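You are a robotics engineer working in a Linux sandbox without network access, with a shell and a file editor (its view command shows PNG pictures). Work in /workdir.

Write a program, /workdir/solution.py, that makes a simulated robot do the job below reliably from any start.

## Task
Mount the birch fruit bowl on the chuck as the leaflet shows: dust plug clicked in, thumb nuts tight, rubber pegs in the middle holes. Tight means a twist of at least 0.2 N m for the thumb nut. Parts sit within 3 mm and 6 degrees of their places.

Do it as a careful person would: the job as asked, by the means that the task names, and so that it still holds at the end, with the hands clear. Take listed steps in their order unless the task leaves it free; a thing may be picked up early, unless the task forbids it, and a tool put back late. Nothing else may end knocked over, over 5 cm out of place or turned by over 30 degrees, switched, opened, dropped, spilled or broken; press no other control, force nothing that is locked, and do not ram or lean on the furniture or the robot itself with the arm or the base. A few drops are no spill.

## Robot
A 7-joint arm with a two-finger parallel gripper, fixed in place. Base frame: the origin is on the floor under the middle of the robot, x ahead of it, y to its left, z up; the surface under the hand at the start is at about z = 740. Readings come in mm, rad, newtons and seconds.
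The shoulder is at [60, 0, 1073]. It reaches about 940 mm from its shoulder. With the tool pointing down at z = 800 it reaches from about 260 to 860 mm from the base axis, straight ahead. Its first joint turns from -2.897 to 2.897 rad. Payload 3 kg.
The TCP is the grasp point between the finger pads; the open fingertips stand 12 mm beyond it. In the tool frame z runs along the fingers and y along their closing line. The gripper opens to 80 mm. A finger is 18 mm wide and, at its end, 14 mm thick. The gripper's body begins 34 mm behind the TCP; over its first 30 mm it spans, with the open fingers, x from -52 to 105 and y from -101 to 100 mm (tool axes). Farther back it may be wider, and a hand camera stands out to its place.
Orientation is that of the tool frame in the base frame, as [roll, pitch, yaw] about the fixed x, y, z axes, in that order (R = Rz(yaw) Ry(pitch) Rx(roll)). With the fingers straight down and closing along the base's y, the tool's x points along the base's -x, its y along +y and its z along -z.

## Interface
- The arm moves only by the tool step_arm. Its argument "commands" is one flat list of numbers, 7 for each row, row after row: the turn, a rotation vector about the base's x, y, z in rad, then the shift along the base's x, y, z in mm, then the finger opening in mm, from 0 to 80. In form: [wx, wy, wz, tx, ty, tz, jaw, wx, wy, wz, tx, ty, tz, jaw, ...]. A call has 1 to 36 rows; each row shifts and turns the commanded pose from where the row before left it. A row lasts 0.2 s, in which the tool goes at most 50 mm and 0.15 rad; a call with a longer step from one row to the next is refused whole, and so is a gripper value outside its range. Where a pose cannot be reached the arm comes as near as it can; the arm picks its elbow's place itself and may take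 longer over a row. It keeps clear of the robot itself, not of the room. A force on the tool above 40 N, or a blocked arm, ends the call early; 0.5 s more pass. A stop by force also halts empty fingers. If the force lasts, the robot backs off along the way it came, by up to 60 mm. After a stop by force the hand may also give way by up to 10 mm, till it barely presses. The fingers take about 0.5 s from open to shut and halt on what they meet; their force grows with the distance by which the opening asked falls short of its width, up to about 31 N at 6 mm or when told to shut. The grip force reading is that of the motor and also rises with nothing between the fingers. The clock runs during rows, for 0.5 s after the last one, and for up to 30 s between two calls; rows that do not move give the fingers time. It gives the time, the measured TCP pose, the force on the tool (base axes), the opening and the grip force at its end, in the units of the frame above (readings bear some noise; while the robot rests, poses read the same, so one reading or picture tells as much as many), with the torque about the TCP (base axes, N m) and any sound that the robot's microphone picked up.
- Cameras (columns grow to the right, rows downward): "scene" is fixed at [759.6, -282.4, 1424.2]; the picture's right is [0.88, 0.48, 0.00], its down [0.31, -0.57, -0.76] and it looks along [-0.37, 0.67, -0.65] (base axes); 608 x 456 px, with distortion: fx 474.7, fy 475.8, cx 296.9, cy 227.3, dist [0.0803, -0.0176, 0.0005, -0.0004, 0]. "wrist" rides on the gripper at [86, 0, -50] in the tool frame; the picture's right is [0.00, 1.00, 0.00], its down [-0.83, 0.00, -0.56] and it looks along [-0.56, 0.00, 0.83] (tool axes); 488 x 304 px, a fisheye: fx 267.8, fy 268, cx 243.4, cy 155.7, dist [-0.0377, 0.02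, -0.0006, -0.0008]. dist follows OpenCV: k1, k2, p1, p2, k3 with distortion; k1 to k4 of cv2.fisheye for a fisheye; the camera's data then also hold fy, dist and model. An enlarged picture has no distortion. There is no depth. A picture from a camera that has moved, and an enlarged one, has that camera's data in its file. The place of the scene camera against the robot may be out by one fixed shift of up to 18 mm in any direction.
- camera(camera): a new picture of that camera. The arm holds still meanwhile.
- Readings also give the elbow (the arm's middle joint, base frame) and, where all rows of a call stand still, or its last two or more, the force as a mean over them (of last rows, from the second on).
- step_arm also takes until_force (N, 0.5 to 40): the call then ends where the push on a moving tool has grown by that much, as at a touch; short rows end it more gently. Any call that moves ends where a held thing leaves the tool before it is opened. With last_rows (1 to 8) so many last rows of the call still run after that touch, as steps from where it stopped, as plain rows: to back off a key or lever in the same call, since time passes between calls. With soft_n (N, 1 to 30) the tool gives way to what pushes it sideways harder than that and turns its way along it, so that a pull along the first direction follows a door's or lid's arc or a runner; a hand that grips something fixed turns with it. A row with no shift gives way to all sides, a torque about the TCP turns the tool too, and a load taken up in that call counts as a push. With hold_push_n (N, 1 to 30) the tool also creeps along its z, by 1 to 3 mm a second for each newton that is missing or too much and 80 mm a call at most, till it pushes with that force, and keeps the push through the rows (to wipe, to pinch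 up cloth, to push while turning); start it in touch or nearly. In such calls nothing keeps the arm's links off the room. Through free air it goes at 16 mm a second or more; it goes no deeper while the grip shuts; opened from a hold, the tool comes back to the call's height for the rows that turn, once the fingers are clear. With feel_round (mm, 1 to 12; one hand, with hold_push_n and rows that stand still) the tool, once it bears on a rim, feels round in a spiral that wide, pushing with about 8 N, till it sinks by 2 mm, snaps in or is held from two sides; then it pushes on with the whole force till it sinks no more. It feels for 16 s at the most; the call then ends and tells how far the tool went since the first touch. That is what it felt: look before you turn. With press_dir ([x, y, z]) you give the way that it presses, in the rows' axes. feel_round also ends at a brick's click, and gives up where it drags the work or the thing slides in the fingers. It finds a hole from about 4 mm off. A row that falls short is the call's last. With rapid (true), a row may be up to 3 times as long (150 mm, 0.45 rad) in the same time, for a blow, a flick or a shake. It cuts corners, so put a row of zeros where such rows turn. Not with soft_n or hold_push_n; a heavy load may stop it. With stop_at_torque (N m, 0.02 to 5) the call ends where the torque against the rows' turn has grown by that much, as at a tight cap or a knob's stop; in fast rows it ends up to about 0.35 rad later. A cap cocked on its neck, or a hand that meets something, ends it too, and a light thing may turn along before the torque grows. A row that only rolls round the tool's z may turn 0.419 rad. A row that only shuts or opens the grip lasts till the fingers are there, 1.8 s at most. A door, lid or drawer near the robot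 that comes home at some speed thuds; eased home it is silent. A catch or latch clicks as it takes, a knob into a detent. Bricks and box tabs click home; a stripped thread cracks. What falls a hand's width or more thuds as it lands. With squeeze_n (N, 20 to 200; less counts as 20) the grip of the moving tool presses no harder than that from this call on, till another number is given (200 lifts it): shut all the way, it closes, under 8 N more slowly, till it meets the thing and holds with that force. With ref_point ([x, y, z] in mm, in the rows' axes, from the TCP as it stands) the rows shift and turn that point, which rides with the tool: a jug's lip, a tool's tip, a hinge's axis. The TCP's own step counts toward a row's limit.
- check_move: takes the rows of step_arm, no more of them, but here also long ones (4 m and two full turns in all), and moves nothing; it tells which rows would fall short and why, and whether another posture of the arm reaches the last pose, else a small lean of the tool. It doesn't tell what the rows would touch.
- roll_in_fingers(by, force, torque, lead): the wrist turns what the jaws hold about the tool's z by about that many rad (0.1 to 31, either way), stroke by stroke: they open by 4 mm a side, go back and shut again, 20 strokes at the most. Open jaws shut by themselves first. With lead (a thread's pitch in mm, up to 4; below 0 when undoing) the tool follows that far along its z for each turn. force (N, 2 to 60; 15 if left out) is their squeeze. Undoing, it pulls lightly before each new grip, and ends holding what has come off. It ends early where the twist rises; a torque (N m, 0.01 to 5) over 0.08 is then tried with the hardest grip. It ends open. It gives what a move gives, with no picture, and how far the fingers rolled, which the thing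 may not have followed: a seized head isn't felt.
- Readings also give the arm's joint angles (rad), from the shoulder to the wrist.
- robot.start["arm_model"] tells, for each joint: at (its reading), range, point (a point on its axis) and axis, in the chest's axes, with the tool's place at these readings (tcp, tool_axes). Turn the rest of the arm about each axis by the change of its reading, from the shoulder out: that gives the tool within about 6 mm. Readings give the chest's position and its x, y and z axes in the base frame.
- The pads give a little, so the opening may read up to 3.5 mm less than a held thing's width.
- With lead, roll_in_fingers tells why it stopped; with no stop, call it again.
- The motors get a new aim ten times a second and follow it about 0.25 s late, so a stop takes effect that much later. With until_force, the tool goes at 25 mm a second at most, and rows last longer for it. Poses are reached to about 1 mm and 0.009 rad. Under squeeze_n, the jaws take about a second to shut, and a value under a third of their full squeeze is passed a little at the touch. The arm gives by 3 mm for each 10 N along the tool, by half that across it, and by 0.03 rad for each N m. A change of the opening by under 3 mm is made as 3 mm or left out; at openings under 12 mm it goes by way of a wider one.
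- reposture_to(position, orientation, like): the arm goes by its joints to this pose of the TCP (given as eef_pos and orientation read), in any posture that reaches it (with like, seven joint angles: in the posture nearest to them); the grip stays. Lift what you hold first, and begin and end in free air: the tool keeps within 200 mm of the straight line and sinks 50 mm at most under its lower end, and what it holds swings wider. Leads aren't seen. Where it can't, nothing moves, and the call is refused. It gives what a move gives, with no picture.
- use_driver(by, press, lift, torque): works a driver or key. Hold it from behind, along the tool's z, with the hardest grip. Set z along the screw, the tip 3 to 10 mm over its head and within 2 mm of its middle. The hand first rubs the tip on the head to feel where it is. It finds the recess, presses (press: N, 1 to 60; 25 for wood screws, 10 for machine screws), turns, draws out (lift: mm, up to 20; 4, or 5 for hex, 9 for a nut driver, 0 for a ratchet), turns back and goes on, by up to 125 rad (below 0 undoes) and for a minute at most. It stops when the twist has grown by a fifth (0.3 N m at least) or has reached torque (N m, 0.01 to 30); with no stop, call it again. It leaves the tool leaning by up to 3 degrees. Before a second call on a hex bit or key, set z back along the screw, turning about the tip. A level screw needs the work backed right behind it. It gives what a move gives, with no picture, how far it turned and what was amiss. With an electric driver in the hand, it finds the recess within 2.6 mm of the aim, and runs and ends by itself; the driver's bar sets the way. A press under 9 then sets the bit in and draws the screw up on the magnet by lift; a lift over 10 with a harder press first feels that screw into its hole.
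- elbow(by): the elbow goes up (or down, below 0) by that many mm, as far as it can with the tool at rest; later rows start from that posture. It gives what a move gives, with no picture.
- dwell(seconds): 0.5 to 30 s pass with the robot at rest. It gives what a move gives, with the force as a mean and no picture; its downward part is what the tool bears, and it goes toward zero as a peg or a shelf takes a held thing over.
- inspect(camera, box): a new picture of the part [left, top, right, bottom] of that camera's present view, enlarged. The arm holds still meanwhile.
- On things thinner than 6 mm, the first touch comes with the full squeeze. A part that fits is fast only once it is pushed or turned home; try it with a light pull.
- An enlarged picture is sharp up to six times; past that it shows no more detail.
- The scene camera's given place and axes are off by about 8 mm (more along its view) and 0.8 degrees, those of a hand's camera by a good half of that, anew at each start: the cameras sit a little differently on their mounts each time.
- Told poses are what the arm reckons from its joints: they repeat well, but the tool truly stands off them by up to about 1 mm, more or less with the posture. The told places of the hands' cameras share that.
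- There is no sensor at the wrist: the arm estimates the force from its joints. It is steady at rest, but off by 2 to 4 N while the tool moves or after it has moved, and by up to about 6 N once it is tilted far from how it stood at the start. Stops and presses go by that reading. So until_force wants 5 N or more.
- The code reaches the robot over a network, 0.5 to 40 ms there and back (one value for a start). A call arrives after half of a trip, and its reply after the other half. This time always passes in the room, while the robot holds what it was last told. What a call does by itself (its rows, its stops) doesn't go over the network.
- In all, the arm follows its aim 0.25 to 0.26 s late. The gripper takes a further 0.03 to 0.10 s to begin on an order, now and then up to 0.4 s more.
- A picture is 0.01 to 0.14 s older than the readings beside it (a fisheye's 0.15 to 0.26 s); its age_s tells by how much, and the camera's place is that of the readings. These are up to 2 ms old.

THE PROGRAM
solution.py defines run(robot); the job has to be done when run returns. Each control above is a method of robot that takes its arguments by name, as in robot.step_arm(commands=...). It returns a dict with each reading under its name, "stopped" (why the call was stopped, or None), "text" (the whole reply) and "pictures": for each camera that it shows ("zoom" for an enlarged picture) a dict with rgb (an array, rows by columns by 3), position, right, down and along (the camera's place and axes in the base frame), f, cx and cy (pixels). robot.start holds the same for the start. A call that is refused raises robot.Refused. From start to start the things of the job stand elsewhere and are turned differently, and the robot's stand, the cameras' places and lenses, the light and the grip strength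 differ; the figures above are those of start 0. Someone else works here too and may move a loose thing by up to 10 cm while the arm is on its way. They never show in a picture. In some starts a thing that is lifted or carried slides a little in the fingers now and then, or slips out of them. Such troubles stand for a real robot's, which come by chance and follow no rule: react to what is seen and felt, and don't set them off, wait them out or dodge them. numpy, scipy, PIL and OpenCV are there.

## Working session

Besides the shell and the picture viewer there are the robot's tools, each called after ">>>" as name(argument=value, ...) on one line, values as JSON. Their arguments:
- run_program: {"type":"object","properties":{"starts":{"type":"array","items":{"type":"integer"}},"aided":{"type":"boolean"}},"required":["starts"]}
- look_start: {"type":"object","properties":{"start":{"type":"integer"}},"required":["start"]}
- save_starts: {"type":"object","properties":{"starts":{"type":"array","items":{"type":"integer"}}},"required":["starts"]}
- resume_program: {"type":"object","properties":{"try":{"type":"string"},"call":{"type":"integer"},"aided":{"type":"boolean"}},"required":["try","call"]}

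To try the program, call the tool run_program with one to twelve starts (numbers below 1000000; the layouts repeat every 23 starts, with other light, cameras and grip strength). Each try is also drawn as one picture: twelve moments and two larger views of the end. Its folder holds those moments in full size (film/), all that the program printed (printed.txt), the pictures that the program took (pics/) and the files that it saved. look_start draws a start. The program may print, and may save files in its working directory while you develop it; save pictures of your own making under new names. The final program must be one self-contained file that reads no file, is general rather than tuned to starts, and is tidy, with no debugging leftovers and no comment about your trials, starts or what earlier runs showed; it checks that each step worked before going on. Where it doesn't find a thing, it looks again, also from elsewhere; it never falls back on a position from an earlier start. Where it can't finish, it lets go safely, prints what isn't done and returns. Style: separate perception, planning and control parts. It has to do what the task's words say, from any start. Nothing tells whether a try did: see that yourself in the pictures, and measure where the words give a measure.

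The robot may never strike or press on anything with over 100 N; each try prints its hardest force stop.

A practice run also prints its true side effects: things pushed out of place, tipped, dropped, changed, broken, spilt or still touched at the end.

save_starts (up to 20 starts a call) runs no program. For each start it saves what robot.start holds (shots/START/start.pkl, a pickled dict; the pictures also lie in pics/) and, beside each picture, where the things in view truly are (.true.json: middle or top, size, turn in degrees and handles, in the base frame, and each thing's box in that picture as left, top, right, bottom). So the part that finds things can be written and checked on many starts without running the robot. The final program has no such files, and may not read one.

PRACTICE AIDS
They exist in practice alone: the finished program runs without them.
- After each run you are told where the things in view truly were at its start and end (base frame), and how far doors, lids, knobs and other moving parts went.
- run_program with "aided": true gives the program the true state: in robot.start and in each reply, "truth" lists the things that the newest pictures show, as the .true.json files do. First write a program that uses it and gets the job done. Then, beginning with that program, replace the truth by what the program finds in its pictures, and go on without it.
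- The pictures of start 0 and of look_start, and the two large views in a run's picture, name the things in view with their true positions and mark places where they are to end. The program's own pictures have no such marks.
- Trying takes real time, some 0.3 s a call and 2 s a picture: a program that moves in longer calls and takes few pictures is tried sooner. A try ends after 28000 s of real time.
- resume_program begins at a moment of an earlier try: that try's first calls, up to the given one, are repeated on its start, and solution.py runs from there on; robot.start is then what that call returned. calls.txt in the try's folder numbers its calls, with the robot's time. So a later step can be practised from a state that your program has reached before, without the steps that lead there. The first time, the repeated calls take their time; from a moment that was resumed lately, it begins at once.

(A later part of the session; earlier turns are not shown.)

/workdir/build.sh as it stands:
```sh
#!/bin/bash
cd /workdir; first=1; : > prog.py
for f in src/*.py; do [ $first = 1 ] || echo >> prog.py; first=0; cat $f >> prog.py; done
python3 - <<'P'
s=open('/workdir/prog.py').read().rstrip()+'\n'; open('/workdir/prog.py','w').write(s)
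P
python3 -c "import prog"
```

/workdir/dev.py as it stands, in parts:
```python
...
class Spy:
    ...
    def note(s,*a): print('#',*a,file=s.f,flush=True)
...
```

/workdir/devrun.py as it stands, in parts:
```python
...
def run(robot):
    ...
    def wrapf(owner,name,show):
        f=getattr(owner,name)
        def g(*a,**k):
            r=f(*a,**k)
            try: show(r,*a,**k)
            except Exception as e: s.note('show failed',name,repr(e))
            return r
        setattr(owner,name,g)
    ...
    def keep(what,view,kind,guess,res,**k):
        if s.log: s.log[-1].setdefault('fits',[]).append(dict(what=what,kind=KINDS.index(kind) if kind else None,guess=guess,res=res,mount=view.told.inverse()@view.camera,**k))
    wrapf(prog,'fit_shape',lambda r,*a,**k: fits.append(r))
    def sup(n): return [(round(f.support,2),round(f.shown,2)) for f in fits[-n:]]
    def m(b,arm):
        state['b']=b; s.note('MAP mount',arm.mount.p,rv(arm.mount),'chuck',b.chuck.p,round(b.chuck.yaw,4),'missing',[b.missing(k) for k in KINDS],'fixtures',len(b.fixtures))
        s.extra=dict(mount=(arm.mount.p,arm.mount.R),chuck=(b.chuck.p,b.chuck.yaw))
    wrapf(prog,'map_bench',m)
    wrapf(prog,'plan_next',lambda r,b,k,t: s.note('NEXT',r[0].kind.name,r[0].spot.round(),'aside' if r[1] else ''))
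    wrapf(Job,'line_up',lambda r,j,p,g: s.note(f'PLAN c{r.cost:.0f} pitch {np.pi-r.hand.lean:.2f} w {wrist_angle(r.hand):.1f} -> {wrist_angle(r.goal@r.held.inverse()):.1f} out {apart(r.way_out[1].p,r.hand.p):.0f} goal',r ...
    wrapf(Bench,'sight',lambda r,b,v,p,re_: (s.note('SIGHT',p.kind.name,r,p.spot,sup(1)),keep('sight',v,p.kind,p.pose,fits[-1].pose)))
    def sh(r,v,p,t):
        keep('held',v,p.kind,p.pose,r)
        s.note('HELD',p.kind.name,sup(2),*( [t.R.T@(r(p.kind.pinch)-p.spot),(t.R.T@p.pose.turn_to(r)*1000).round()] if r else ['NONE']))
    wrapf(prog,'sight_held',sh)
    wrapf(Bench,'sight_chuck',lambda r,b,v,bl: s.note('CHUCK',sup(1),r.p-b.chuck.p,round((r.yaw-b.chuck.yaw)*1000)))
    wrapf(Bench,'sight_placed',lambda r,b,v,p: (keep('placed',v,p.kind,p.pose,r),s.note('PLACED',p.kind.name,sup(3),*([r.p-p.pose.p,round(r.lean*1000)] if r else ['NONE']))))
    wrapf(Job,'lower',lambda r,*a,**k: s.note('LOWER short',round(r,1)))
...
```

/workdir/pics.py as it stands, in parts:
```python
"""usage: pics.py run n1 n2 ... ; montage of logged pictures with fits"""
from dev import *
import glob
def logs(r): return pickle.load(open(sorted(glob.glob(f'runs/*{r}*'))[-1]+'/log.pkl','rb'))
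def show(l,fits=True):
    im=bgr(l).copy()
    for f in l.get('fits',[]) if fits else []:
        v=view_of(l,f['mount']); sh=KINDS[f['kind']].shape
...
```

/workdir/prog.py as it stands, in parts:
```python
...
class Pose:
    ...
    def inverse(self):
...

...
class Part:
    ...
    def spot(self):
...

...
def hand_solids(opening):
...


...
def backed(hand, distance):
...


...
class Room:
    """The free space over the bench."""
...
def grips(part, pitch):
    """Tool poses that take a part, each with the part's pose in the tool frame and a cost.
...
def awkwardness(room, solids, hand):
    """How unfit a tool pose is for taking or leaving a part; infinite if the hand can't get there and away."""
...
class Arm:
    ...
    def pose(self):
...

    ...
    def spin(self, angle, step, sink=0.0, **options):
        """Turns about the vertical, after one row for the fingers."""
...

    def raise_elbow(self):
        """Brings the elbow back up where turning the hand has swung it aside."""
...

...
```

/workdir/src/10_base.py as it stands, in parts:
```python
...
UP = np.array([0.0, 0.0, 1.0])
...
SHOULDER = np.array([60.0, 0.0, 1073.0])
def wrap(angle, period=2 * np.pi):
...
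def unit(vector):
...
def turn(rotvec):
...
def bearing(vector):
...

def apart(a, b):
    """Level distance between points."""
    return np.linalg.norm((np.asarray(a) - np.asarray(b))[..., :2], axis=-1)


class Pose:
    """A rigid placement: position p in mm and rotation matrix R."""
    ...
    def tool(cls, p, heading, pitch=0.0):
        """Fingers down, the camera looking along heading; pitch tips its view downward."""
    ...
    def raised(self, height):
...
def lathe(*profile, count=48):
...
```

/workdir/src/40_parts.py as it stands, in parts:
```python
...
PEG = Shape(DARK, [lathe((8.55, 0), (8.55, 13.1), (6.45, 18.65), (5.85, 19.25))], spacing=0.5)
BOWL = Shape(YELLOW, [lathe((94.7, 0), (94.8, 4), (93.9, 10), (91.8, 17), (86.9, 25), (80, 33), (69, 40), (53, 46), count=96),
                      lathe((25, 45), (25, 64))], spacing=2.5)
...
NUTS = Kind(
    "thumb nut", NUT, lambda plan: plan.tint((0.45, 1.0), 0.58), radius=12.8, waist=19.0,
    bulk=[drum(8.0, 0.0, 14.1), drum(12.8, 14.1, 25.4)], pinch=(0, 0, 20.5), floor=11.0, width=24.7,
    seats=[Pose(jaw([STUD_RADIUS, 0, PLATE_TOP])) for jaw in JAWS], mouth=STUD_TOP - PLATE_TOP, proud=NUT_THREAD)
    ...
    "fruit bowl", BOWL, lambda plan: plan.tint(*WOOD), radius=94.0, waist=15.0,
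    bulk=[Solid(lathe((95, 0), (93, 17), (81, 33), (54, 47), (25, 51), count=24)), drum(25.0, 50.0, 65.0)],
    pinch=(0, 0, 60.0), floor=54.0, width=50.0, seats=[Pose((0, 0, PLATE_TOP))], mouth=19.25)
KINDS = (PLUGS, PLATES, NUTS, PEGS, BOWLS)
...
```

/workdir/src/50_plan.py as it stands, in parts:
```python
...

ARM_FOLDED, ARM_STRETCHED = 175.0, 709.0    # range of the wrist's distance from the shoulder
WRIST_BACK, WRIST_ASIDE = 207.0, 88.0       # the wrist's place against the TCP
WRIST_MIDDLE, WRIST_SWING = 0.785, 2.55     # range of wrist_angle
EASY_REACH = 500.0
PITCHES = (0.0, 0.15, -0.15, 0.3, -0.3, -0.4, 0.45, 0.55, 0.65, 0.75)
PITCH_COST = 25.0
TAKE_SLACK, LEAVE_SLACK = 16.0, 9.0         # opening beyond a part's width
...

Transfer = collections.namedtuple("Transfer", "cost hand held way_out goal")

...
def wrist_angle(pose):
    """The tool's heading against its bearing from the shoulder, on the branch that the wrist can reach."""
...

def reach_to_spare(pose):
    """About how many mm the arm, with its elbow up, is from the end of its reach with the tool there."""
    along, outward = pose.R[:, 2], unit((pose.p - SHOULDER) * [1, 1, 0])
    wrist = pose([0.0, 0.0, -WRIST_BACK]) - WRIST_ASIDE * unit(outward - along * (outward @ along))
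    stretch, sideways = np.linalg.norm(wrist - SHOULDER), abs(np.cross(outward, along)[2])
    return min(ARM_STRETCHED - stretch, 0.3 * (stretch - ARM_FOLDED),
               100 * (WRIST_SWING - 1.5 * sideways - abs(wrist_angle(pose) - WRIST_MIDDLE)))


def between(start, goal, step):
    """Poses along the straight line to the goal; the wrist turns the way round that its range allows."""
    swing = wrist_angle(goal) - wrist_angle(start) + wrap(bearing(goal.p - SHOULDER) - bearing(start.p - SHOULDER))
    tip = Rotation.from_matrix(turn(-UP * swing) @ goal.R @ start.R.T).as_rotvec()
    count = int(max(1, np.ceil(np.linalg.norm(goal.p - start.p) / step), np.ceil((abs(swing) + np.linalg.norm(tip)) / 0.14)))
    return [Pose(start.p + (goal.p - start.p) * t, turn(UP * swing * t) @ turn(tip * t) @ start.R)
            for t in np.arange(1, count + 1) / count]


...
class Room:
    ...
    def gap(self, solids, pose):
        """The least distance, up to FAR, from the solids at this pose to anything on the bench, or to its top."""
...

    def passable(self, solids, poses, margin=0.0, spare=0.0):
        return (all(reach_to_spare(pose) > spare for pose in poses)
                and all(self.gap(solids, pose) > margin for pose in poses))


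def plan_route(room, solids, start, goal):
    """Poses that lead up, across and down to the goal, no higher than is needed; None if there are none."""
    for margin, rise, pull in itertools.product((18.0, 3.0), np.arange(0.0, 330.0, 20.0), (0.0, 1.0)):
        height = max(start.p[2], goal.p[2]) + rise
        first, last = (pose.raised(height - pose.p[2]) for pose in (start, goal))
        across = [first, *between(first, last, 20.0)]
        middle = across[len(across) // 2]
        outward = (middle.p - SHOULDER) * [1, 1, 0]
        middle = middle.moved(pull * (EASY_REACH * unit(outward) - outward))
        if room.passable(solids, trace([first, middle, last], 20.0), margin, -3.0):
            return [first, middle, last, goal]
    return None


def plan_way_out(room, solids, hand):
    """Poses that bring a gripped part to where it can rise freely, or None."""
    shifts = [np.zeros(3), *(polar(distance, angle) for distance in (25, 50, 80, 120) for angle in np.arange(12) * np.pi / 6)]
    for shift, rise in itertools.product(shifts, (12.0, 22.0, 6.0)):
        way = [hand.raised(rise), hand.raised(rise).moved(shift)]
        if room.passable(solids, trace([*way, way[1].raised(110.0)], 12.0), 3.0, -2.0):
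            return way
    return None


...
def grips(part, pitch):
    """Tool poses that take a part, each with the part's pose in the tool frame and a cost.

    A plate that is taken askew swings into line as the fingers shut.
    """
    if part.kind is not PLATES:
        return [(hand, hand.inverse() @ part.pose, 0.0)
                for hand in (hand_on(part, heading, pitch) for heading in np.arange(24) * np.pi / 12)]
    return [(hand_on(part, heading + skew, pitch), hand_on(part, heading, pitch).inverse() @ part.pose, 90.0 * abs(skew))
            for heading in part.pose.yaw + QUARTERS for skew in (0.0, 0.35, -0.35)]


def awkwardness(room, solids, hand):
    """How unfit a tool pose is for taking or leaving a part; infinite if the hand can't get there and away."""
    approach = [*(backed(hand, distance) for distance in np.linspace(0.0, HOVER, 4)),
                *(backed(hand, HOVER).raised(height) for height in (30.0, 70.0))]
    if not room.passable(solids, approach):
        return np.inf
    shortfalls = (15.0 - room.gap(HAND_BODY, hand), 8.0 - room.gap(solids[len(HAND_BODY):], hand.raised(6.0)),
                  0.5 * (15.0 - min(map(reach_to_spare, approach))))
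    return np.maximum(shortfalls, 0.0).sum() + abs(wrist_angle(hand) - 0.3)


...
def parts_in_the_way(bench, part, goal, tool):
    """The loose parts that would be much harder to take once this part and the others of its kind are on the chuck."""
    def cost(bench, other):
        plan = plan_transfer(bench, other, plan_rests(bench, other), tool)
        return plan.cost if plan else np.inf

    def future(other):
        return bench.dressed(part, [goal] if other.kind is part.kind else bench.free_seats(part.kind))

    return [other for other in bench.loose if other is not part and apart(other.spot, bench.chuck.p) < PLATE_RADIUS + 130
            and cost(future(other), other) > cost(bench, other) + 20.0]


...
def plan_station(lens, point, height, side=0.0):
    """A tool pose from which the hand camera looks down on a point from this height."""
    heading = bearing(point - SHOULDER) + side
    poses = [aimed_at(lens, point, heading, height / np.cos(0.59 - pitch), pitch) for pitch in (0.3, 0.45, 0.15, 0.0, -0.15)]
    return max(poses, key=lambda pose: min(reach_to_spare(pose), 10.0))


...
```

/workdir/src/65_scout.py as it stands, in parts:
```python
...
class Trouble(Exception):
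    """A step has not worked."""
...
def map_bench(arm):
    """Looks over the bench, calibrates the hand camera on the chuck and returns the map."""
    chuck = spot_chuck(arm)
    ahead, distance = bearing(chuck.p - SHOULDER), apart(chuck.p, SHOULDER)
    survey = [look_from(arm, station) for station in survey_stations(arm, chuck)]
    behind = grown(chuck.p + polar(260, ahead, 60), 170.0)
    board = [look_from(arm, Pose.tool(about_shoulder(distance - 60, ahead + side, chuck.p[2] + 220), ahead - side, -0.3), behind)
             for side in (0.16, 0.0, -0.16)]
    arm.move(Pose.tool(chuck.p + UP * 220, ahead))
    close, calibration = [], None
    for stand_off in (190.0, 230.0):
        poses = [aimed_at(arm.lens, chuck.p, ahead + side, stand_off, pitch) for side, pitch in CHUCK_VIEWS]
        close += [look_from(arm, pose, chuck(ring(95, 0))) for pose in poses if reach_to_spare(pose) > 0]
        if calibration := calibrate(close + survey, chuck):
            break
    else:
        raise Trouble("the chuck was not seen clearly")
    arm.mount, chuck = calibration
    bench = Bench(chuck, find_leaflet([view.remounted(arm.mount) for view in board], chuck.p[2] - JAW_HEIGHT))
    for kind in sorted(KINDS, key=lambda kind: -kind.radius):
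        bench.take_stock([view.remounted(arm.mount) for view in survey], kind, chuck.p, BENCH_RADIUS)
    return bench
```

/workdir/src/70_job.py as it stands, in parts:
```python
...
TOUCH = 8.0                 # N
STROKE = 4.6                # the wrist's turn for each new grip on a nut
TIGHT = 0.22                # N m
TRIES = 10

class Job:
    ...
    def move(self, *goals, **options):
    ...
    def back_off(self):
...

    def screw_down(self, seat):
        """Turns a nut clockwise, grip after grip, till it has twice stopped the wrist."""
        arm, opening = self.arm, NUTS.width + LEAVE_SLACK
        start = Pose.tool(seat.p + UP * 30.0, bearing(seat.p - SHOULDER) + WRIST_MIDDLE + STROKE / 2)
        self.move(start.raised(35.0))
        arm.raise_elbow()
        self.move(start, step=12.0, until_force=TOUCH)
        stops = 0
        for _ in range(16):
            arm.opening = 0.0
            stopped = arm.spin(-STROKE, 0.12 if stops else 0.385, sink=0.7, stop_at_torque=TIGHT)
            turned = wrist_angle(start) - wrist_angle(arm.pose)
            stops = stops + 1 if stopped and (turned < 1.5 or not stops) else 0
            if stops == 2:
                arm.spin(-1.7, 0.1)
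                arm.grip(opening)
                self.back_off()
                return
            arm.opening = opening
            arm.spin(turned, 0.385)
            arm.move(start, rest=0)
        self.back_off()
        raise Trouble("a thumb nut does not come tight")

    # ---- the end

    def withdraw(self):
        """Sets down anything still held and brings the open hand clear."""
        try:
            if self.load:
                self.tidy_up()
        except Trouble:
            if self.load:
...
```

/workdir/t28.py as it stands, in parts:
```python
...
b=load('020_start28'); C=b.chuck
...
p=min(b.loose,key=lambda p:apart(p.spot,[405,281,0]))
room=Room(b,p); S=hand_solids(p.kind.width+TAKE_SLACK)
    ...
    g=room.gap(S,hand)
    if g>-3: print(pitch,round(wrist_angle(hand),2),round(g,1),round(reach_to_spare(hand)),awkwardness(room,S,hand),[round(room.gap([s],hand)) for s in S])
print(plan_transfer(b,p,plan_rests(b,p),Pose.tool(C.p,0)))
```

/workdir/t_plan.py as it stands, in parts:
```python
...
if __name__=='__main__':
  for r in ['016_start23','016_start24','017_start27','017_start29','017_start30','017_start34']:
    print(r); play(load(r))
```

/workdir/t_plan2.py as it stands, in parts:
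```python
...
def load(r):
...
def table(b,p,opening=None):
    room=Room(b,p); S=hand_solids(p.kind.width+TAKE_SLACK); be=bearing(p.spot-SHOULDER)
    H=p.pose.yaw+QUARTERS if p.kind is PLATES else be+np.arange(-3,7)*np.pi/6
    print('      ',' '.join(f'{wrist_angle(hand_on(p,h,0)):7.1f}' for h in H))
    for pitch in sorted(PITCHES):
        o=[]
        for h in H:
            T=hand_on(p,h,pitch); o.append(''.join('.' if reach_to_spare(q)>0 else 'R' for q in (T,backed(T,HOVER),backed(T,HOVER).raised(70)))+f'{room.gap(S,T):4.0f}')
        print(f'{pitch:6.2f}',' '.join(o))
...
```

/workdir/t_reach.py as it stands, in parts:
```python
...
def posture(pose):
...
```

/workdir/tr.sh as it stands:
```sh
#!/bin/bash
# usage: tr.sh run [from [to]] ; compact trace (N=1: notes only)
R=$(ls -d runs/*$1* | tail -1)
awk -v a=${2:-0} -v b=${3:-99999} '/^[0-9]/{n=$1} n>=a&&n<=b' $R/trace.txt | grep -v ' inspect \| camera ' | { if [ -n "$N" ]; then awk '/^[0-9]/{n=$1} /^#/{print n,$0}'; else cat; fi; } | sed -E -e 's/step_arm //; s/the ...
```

```bash
cd /workdir && python3 - <<'E'
import re
def sub(f,a,b):
    s=open(f).read(); assert s.count(a)==1,(f,a,s.count(a)); open(f,'w').write(s.replace(a,b))
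sub('src/40_parts.py','lathe((94.7, 0), (94.8, 4), (93.9, 10), (91.8, 17), (86.9, 25), (80, 33), (69, 40), (53, 46), count=96)','lathe((93.2, 0), (93.6, 5), (93.3, 10), (91.5, 17), (87.7, 25), (81.7, 33), (72.2, 40), (53, 46), count=96)')
sub('src/40_parts.py','lathe((95, 0), (93, 17), (81, 33), (54, 47), (25, 51), count=24)','lathe((94, 0), (92, 17), (82, 33), (72, 41), (54, 48), (25, 51), count=24)')
s=open('src/50_plan.py').read()
a=s.index('def reach_to_spare'); b=s.index('def between')
s=s[:a]+'''def reach_to_spare(poses, turning=True):
    """About how many mm the arm, with its elbow up, stays from the end of its reach or of its wrist's turn."""
    axes = np.array([pose.R for pose in poses])
    along = axes[..., 2]
    flange = np.array([pose.p for pose in poses]) - WRIST_BACK * along - SHOULDER
    wrist = flange - WRIST_ASIDE * unit(flange * [1, 1, 0])
    for _ in range(3):
        stretch, outward = np.linalg.norm(wrist, axis=1), unit(wrist * [1, 1, 0])
        bend = np.arccos(np.clip((FOREARM ** 2 + stretch ** 2 - UPPER_ARM ** 2) / (2 * FOREARM * stretch), -1, 1))
        slope = (np.arcsin(wrist[:, 2] / stretch) - bend - FOREARM_CRANK)[:, None]
        forearm = outward * np.cos(slope) + UP * np.sin(slope)
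        hinge = unit(np.cross(forearm, along))
        hinge *= np.sign(np.cross(outward, hinge)[:, 2:])
        wrist = flange - WRIST_ASIDE * np.cross(along, hinge)
    spare = [ARM_STRETCHED - stretch, 0.3 * (stretch - ARM_FOLDED)]
    if turning:
        spare += [100 * (angle_about(hinge, forearm, along) + WRIST_BACKBEND),
                  100 * (WRIST_SWING - abs(wrap(angle_about(along, axes[..., 1], hinge) - WRIST_MIDDLE)))]
    return float(np.min(spare))


'''+s[b:]
s=s.replace('''ARM_FOLDED, ARM_STRETCHED = 175.0, 709.0    # range of the wrist's distance from the shoulder
''','''UPPER_ARM, FOREARM, FOREARM_CRANK = 326.6, 392.8, 0.212
ARM_FOLDED, ARM_STRETCHED = 175.0, 711.0    # range of the wrist's distance from the shoulder
''').replace('''WRIST_MIDDLE, WRIST_SWING = 0.785, 2.55     # range of wrist_angle
''','''WRIST_MIDDLE, WRIST_SWING = 0.785, 2.8      # range of wrist_angle
WRIST_BACKBEND = 0.55
''')
s=s.replace('''    def passable(self, solids, poses, margin=0.0, spare=0.0):
        return (all(reach_to_spare(pose) > spare for pose in poses)
                and all(self.gap(solids, pose) > margin for pose in poses))
''','''    def passable(self, solids, poses, margin=0.0):
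        return reach_to_spare(poses, turning=False) > -2.0 and all(self.gap(solids, pose) > margin for pose in poses)
''').replace('margin, -3.0)','margin)').replace('12.0), 3.0, -2.0)','12.0), 3.0)')
s=s.replace('''    if not room.passable(solids, approach):
        return np.inf
''','''    spare = reach_to_spare(approach)
    if spare < 0 or not room.passable(solids, approach):
        return np.inf
''').replace('''
                  0.5 * (15.0 - min(map(reach_to_spare, approach))))''',''' 0.5 * (15.0 - spare))''')
s=s.replace('min(reach_to_spare(pose), 10.0)','min(reach_to_spare([pose]), 10.0)')
s=s.replace('PITCHES = (0.0, 0.15, -0.15, 0.3, -0.3, -0.4, 0.45, 0.55, 0.65, 0.75)','PITCHES = (0.0, 0.15, -0.15, 0.3, -0.3, -0.4, 0.45, 0.55, 0.65, 0.75, 0.85)')
s=s.replace('''            and cost(future(other), other) > cost(bench, other) + 20.0]''','''            and cost(future(other), other) > cost(bench, other) + 20.0]''')
open('src/50_plan.py','w').write(s)
sub('src/65_scout.py','reach_to_spare(pose) > 0','reach_to_spare([pose]) > 0')
sub('src/10_base.py','''def apart(a, b):''','''def angle_about(axis, start, end):
    return np.arctan2(np.sum(np.cross(start, end) * axis, axis=-1), np.sum(start * end, axis=-1))


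def apart(a, b):''')
s=open('src/70_job.py').read()
a=s.index('    def screw_down'); b=s.index('    # ---- the end')
s=s[:a]+'''    def screw_down(self, seat):
        """Turns a nut clockwise by more than its thread is long, and on till it holds the wrist back twice running."""
        start = Pose.tool(seat.p + UP * 30.0, bearing(seat.p - SHOULDER) + WRIST_MIDDLE + STROKE / 2)
        self.move(start.raised(35.0))
        self.arm.raise_elbow()
        self.move(start, step=12.0, until_force=TOUCH)
        for count in range(1, NUT_STROKES + 6):
            self.stroke(start, STROKE)
            if count >= NUT_STROKES and all(self.stroke(start, 1.6, stop_at_torque=TIGHT) for _ in range(2)):
                self.back_off()
                return
        self.back_off()
        raise Trouble("a thumb nut does not come tight")

    def stroke(self, start, angle, **options):
        """Grips, turns clockwise, lets go and turns back. Returns why the turn ended early, or None."""
        arm = self.arm
        arm.opening = 0.0
        stopped = arm.spin(-angle, 0.385, sink=angle / (2 * np.pi), **options)
        arm.opening = NUTS.width + LEAVE_SLACK
        arm.spin(wrist_angle(start) - wrist_angle(arm.pose), 0.385)
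        arm.move(start, rest=0)
        return stopped

'''+s[b:]
s=s.replace('''TIGHT = 0.22                # N m
''','''NUT_STROKES = 10            # six turns of thread, and the rest with the pads slipping on the seated nut
TIGHT = 0.2                 # N m
''')
open('src/70_job.py','w').write(s)
s=open('devrun.py').read()
s=s.replace("""    wrapf(prog,'plan_next',lambda r,b,k,t: s.note('NEXT',r[0].kind.name,r[0].spot.round(),'aside' if r[1] else ''))
""","""    snaps=[]
    def nx(r,b,k,t):
        s.note('NEXT',r[0].kind.name,r[0].spot.round(),'aside' if r[1] else '')
        enc=lambda L:[(KINDS.index(p.kind),p.pose) for p in L]
        snaps.append(dict(n=s.n,chuck=b.chuck,fixtures=list(b.fixtures),footprints=list(b.footprints),holders=list(b.holders),loose=enc(b.loose),mounted=enc(b.mounted),tool=t))
        pickle.dump(snaps,open('snaps.pkl','wb'))
    wrapf(prog,'plan_next',nx)
""")
open('devrun.py','w').write(s)
E
sed -i 's/reach_to_spare(q)/reach_to_spare([q])/' t_plan2.py; sed -i 's/reach_to_spare(hand)/reach_to_spare([hand])/' t28.py; sed -i "s/'017_start34'\]/'017_start34','020_start28']/" t_plan.py; ./build.sh && python3 t28.py | tail -1 | cut -c1-100 && python3 t_plan.py
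```

```text
Transfer(cost=np.float64(42.03154574437478), hand=<prog.Pose object at 0x7fc2d1cc18b0>, held=<prog.P
016_start23
   14s REST4  nut d161 r431 c0 p0.00 w0.3 o0
016_start24
   2s  nut d172 r528 c20 p0.30 w1.4 o0
017_start27
   42s REST4  nut d159 r445 c9 p0.15 w0.6 o0 | late d181 r357 c42 p0.00 w0.6 o0
017_start29
   14s REST4  nut d159 r405 c6 p0.00 w1.9 o0 | REST4  nut d122 r341 c19 p0.15 w0.3 o0
017_start30
   17s REST12 late d217 r819 c16 p0.30 w-0.1 o0 | REST4  nut d122 r596 c34 p0.65 w-1.4 o0 | late d392 r859 c32 p0.75 w3.5 o0
   6s  peg d437 r860 c42 p0.45 w2.9 o0 |  peg d392 r839 c27 p0.30 w2.8 o0 |  peg d432 r817 c18 p0.15 w-0.2 o0
017_start34
   28s late d182 r680 c17 p0.30 w-2.2 o0 | REST24 late d427 r863 c56 p0.55 w2.7 o0
   3s REST4  nut d95 r445 NONE
020_start28
   24s REST4  nut d105 r443 c42 p0.75 w-2.0 o25 | late d179 r479 c48 p0.55 w1.1 o0
   3s REST4  nut d78 r452 NONE
```

```bash
cd /workdir && cat > t28.py <<'E'
from t_plan2 import *
from t_reach import posture
for r,d in (('020_start28',78),('017_start34',95)):
  b=load(r); C=b.chuck
  p=min(b.loose,key=lambda p:abs(apart(p.spot,C.p)-d)); b.loose=[q for q in b.loose if q.kind is not PLUGS]
  print(r,C.inverse()(p.spot),'radial heading w',wrap(bearing(p.spot-C.p)-bearing(p.spot-SHOULDER)))
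  room=Room(b,p); S=hand_solids(p.kind.width+TAKE_SLACK)
  for pitch in (-0.4,0.55,0.65,0.75,0.85):
    for hand,held,_ in grips(p,pitch):
      g=room.gap(S,hand)
      if g>-1: print(pitch,round(wrist_angle(hand),2),round(g,1),[np.round(posture(x),2).tolist() for x in (hand,backed(hand,55).raised(70))],awkwardness(room,S,hand))
E
python3 t28.py; ./tr.sh 020_start28 59 66 | cut -c1-170; sed -n '/^63 /p;/^59 /p' runs/020_start28/trace.txt | cut -c1-260
```

```text
020_start28 [-62.61 -45.74 -61.5 ] radial heading w 2.9310291700073705
0.75 3.09 3.4 [[325.39, 0.07, -1.04, -3.11], [231.66, 0.1, -0.85, -3.13]] inf
0.85 2.82 -0.5 [[341.81, 0.43, -1.13, -2.97], [251.42, 0.58, -0.98, -3.02]] inf
0.85 3.09 3.3 [[333.8, 0.07, -1.2, -3.11], [233.82, 0.1, -1.06, -3.11]] inf
017_start34 [-51.99 -79.03 -61.5 ] radial heading w 3.1325707314352567
0.65 2.93 7.1 [[317.96, 0.27, -0.88, -3.04], [238.44, 0.46, -0.62, -3.16]] inf
0.65 3.19 4.7 [[314.28, -0.06, -0.9, -3.17], [228.12, -0.1, -0.64, -3.14]] inf
0.75 2.66 0.9 [[339.63, 0.64, -0.93, -2.93], [273.38, 0.94, -0.75, -3.14]] inf
0.75 2.93 9.7 [[322.84, 0.28, -1.04, -3.02], [233.0, 0.41, -0.83, -3.09]] inf
0.75 3.19 8.2 [[319.31, -0.06, -1.06, -3.17], [224.43, -0.09, -0.86, -3.16]] inf
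0.75 3.45 0.5 [[327.24, -0.41, -1.0, -3.31], [243.75, -0.6, -0.8, -3.2]] inf
0.85 2.66 3.3 [[347.48, 0.66, -1.07, -2.91], [270.38, 0.89, -0.92, -3.03]] inf
0.85 2.93 3.3 [[331.35, 0.29, -1.19, -3.01], [234.46, 0.39, -1.04, -3.04]] inf
0.85 3.19 3.3 [[328.07, -0.07, -1.22, -3.17], [227.08, -0.09, -1.09, -3.17]] inf
0.85 3.46 3.3 [[335.51, -0.43, -1.15, -3.33], [243.83, -0.57, -1.0, -3.27]] inf
# PLACED dust plug [(0.84,1.0),(0.84,1.0),(0.84,1.0)] [ 0.71 0.51 -1.03] 6
# NEXT thumb nut [368. 336. 760.] aside
60 34r d=[-88.4,-75.9,-84.0] j=41 -> t 118.0 [339.3,306.8,804.8] F [2.4,-0.8,-0.9] w 40.5 0.0 
61 elbow {'by': 150} -> t 119.3 [339.3,306.9,805.2] F [1.6,-0.5,0.3] w 40.5 0.0 ['out of reach,approached as far as the arm can: row 1']
# SIGHT thumb nut True [362.59 334.84 759.93] [(0.94,1.0)]
# PLAN c41 pitch 0.75 w 3.1 -> 0.4 out 0 goal [405. 137. 739.]
63 3r d=[20.4,25.0,-39.9] j=41 {'until_force': 8.0} -> t 122.8 [359.4,331.8,765.4] F [1.0,0.4,-0.7] w 40.5 0.1 
64 2r d=[0.0,0.0,0.0] j=0 -> t 123.9 [359.4,331.7,765.4] F [1.1,0.3,-0.7] w 24.4 40.1 
65 2r d=[0.3,0.2,11.9] j=0 -> t 124.8 [360.0,331.8,777.4] F [0.7,-0.8,-0.8] w 24.4 40.0 
66 30r d=[48.6,-191.8,2.0] j=0 -> t 131.4 [408.0,141.0,778.9] F [2.3,-1.8,0.3] w 24.4 39.8 
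59 inspect {'camera': 'wrist', 'box': [160, 69, 347, 257]}
63 step_arm 3r d=[20.4, 25.0, -39.9] j=41 {'until_force': 8.0} -> t 122.8 [359.4, 331.8, 765.4] [-3.142, -0.751, 0.78] F [1.0, 0.4, -0.7] T [-0.2, -0.32, 0.25] w 40.5 0.1 q7 -0.764 
```

```bash
cd /workdir && python3 - <<'E'
def sub(f,a,b):
    s=open(f).read(); assert s.count(a)==1,(f,a,s.count(a)); open(f,'w').write(s.replace(a,b))
f='src/50_plan.py'
sub(f,'''def reach_to_spare(poses, turning=True):
    """About how many mm the arm, with its elbow up, stays from the end of its reach or of its wrist's turn."""''','''def reach(poses):
    """What the arm, with its elbow up, has to spare at the worst of these tool poses: mm of reach and rad at the wrist."""''')
sub(f,'''    spare = [ARM_STRETCHED - stretch, 0.3 * (stretch - ARM_FOLDED)]
    if turning:
        spare += [100 * (angle_about(hinge, forearm, along) + WRIST_BACKBEND),
                  100 * (WRIST_SWING - abs(wrap(angle_about(along, axes[..., 1], hinge) - WRIST_MIDDLE)))]
    return float(np.min(spare))
''','''    swing = abs(wrap(angle_about(along, axes[..., 1], hinge) - WRIST_MIDDLE))
    return Spare(np.min([ARM_STRETCHED - stretch, 0.3 * (stretch - ARM_FOLDED)]),
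                 np.min([WRIST_SWING - swing, WRIST_BACKBEND + angle_about(hinge, forearm, along)]))
''')
sub(f,'''Transfer = collections''','''Spare = collections.namedtuple("Spare", "length angle")
Transfer = collections''')
sub(f,'reach_to_spare(poses, turning=False) > -2.0','reach(poses).length > -2.0')
sub(f,'''    spare = reach_to_spare(approach)
    if spare < 0 or not room.passable(solids, approach):
        return np.inf
''','''    spare = reach(approach)
    if spare.length < 0 or spare.angle < -0.7 or not room.passable(solids, approach):
        return np.inf
''')
sub(f,''' 0.5 * (15.0 - spare))''','''
                  0.5 * (15.0 - spare.length), 30.0 * (0.25 - spare.angle))''')
sub(f,'min(reach_to_spare([pose]), 10.0)','min(reach([pose]).length, 10.0)')
sub('src/65_scout.py','reach_to_spare([pose]) > 0','min(reach([pose])) > 0')
sub(f,'''            and cost(future(other), other) > cost(bench, other) + 20.0]''','''            and cost(future(other), other) > cost(bench, other) + 20.0]''')
sub(f,'''    A plate that is taken askew swings into line as the fingers shut.
    """''','''    A plate may be taken askew, by two corners of its lug.
    """''')
E
sed -i 's/reach_to_spare(\[q\])/reach([q]).length/' t_plan2.py; ./build.sh; python3 t_plan.py
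```

```text
016_start23
   16s REST4  nut d161 r431 c0 p0.00 w0.3 o0
016_start24
   2s  nut d172 r528 c20 p0.30 w1.4 o0
017_start27
   46s REST4  nut d159 r445 c9 p0.15 w0.6 o0 | late d181 r357 c42 p0.00 w0.6 o0
017_start29
   18s REST4  nut d159 r405 c6 p0.00 w1.9 o0 | REST4  nut d122 r341 c19 p0.15 w0.3 o0
017_start30
   19s REST12 late d217 r819 c16 p0.30 w-0.1 o0 | REST4  nut d122 r596 c34 p0.65 w-1.4 o0 | late d392 r859 c32 p0.75 w3.5 o0
   7s  peg d437 r860 c42 p0.45 w2.9 o0 |  peg d392 r839 c27 p0.30 w2.8 o0 |  peg d432 r817 c18 p0.15 w-0.2 o0
017_start34
   32s REST4  nut d95 r445 c52 p0.65 w2.9 o0 | late d182 r680 c16 p0.15 w-2.2 o0 | late d427 r863 c64 p0.85 w3.9 o0
020_start28
   24s REST4  nut d78 r452 c67 p0.75 w3.1 o0 | REST4  nut d105 r443 c60 p0.75 w-2.0 o25 | late d179 r479 c48 p0.55 w1.1 o0
```

```bash
cd /workdir && sed -n '/^73 /,/^84 /p' runs/020_start28/trace.txt | grep -v inspect | cut -c1-330; python3 pics.py 020_start28 74 80 && echo ok; grep -n "PLAN c[3-9][0-9]" runs/020*/trace.txt | cut -c1-140
```

```text
# SIGHT thumb nut True [403.75 135.15 759.93] [(0.79, 1.0)]
# NEXT jaw plate [449. 531. 755.] 
74 step_arm 16r d=[12.5, 363.8, 12.8] j=36  -> t 144.0 [448.0, 531.6, 816.7] [3.136, -0.002, -2.519] F [1.2, -1.5, 0.6] T [0.32, 0.15, 0.05] w 36.5 0.1 q7 0.538 
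# SIGHT jaw plate True [448.88 530.56 755.43] [(1.0, 0.97)]
# PLAN c11 pitch 0.00 w -0.3 -> 0.7 out 0 goal [425. 382. 821.]
76 step_arm 3r d=[0.9, -1.0, -55.3] j=36 {'until_force': 8.0} -> t 147.2 [449.1, 530.1, 761.5] [3.138, -0.002, -2.519] F [2.1, -1.7, -0.1] T [0.43, 0.05, 0.4] w 36.5 0.0 q7 0.553 
77 step_arm 2r d=[0.0, 0.0, 0.0] j=0  -> t 148.0 [449.3, 530.3, 762.2] [3.136, 0.0, -2.519] F [0.9, -2.2, 0.0] T [0.08, -0.06, 0.07] w 26.6 5.0 q7 0.553 ['mean force: [1.21, -2.25, 3.06]', 'stops so far: 1, the hardest at 40 N', 'stopped in row 1: the force on the tool passed its limit at 40 N (the readings are from after the st
78 step_arm 2r d=[0.0, 0.0, 0.0] j=36  -> t 148.9 [449.3, 530.3, 762.3] [3.136, 0.0, -2.519] F [1.0, -2.3, -0.5] T [0.14, -0.05, 0.05] w 36.1 0.1 q7 0.553 ['mean force: [0.98, -2.35, -0.47]', 'stops so far: 1, the hardest at 40 N']
79 step_arm 4r d=[0.2, -0.2, 55.0] j=36  -> t 150.2 [449.1, 530.1, 817.0] [3.136, 0.0, -2.519] F [2.3, -1.6, -0.2] T [0.17, 0.01, 0.2] w 36.1 0.1 q7 0.531 ['stops so far: 1, the hardest at 40 N']
# PRINT jaw plate: the fingers did not shut on the jaw plate
# NEXT jaw plate [449. 531. 755.] 
80 step_arm 5r d=[-0.2, 0.5, -0.6] j=36  -> t 154.2 [449.1, 530.1, 816.9] [3.136, 0.0, -2.519] F [2.2, -1.6, -0.3] T [0.15, 0.02, 0.2] w 36.1 0.0 q7 0.531 ['stops so far: 1, the hardest at 40 N']
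# SIGHT jaw plate True [449.58 530.1  755.43] [(1.0, 0.97)]
# PLAN c11 pitch 0.00 w -0.3 -> 0.7 out 0 goal [425. 382. 821.]
82 step_arm 3r d=[0.5, -0.0, -55.5] j=36 {'until_force': 8.0} -> t 157.5 [450.2, 530.1, 761.1] [3.136, 0.0, -2.519] F [0.3, 0.2, -0.2] T [0.13, 0.09, 0.25] w 36.1 0.1 q7 0.548 ['stops so far: 1, the hardest at 40 N']
83 step_arm 2r d=[0.0, 0.0, 0.0] j=0  -> t 158.7 [450.2, 530.0, 761.1] [3.138, 0.0, -2.519] F [-0.2, -1.3, -0.5] T [0.17, -0.15, 0.31] w 21.8 40.5 q7 0.55 ['mean force: [0.19, -0.14, -0.11]', 'stops so far: 1, the hardest at 40 N']
84 step_arm 3r d=[-0.6, 0.1, 12.3] j=0  -> t 159.8 [448.8, 530.0, 773.3] [3.136, -0.002, -2.519] F [1.4, -0.7, -1.9] T [0.17, 0.03, 0.24] w 21.8 39.6 q7 0.545 ['stops so far: 1, the hardest at 40 N']
ok
runs/020_start25/trace.txt:79:# PLAN c35 pitch 0.65 w 3.0 -> 2.0 out 0 goal [338. 274. 740.]
runs/020_start27/trace.txt:97:# PLAN c42 pitch 0.00 w 0.6 -> -0.7 out 0 goal [571. -30. 822.]
runs/020_start27/trace.txt:107:# PLAN c43 pitch 0.00 w 0.5 -> -0.7 out 0 goal [571. -30. 822.]
runs/020_start27/trace.txt:117:# PLAN c44 pitch 0.00 w 0.5 -> -0.7 out 0 goal [571. -30. 822.]
runs/020_start27/trace.txt:127:# PLAN c44 pitch 0.00 w 0.5 -> -0.7 out 0 goal [571. -30. 822.]
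runs/020_start28/trace.txt:79:# PLAN c41 pitch 0.75 w 3.1 -> 0.4 out 0 goal [405. 137. 739.]
```

View /workdir/tmp/m.png

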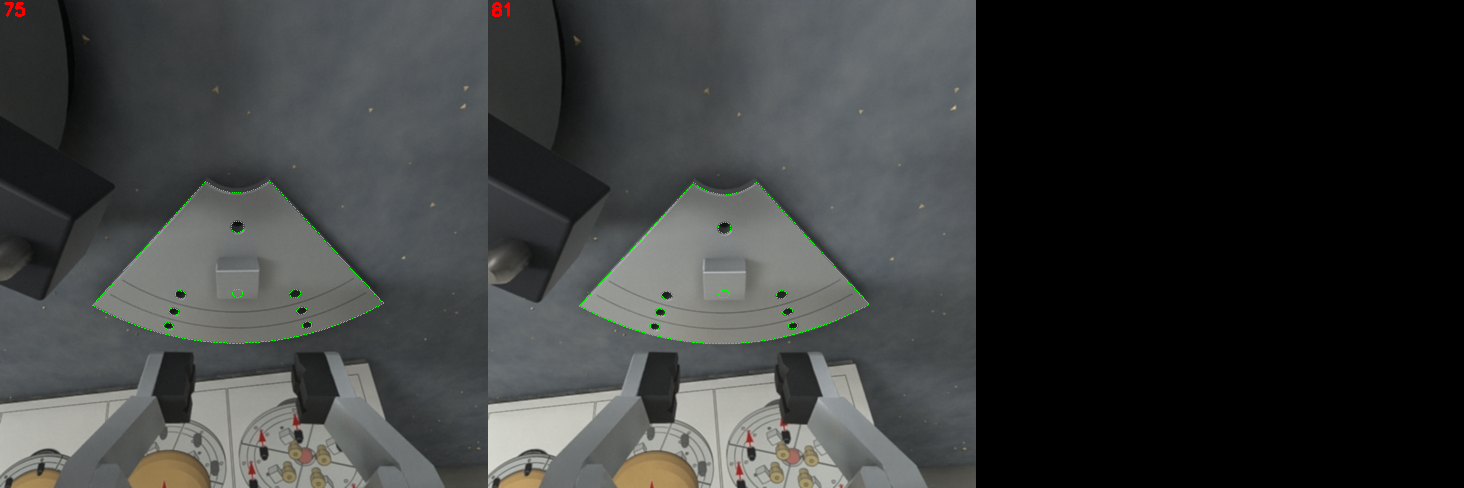

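```bash
cd /workdir
printf 'import sys; sys.path.insert(0,"/workdir")\nfrom devrun import run\n' > solution.py; sed -i 's/^TRIES = 10/TRIES = 6/' src/70_job.py; ./build.sh
```

```text
(no output)
```

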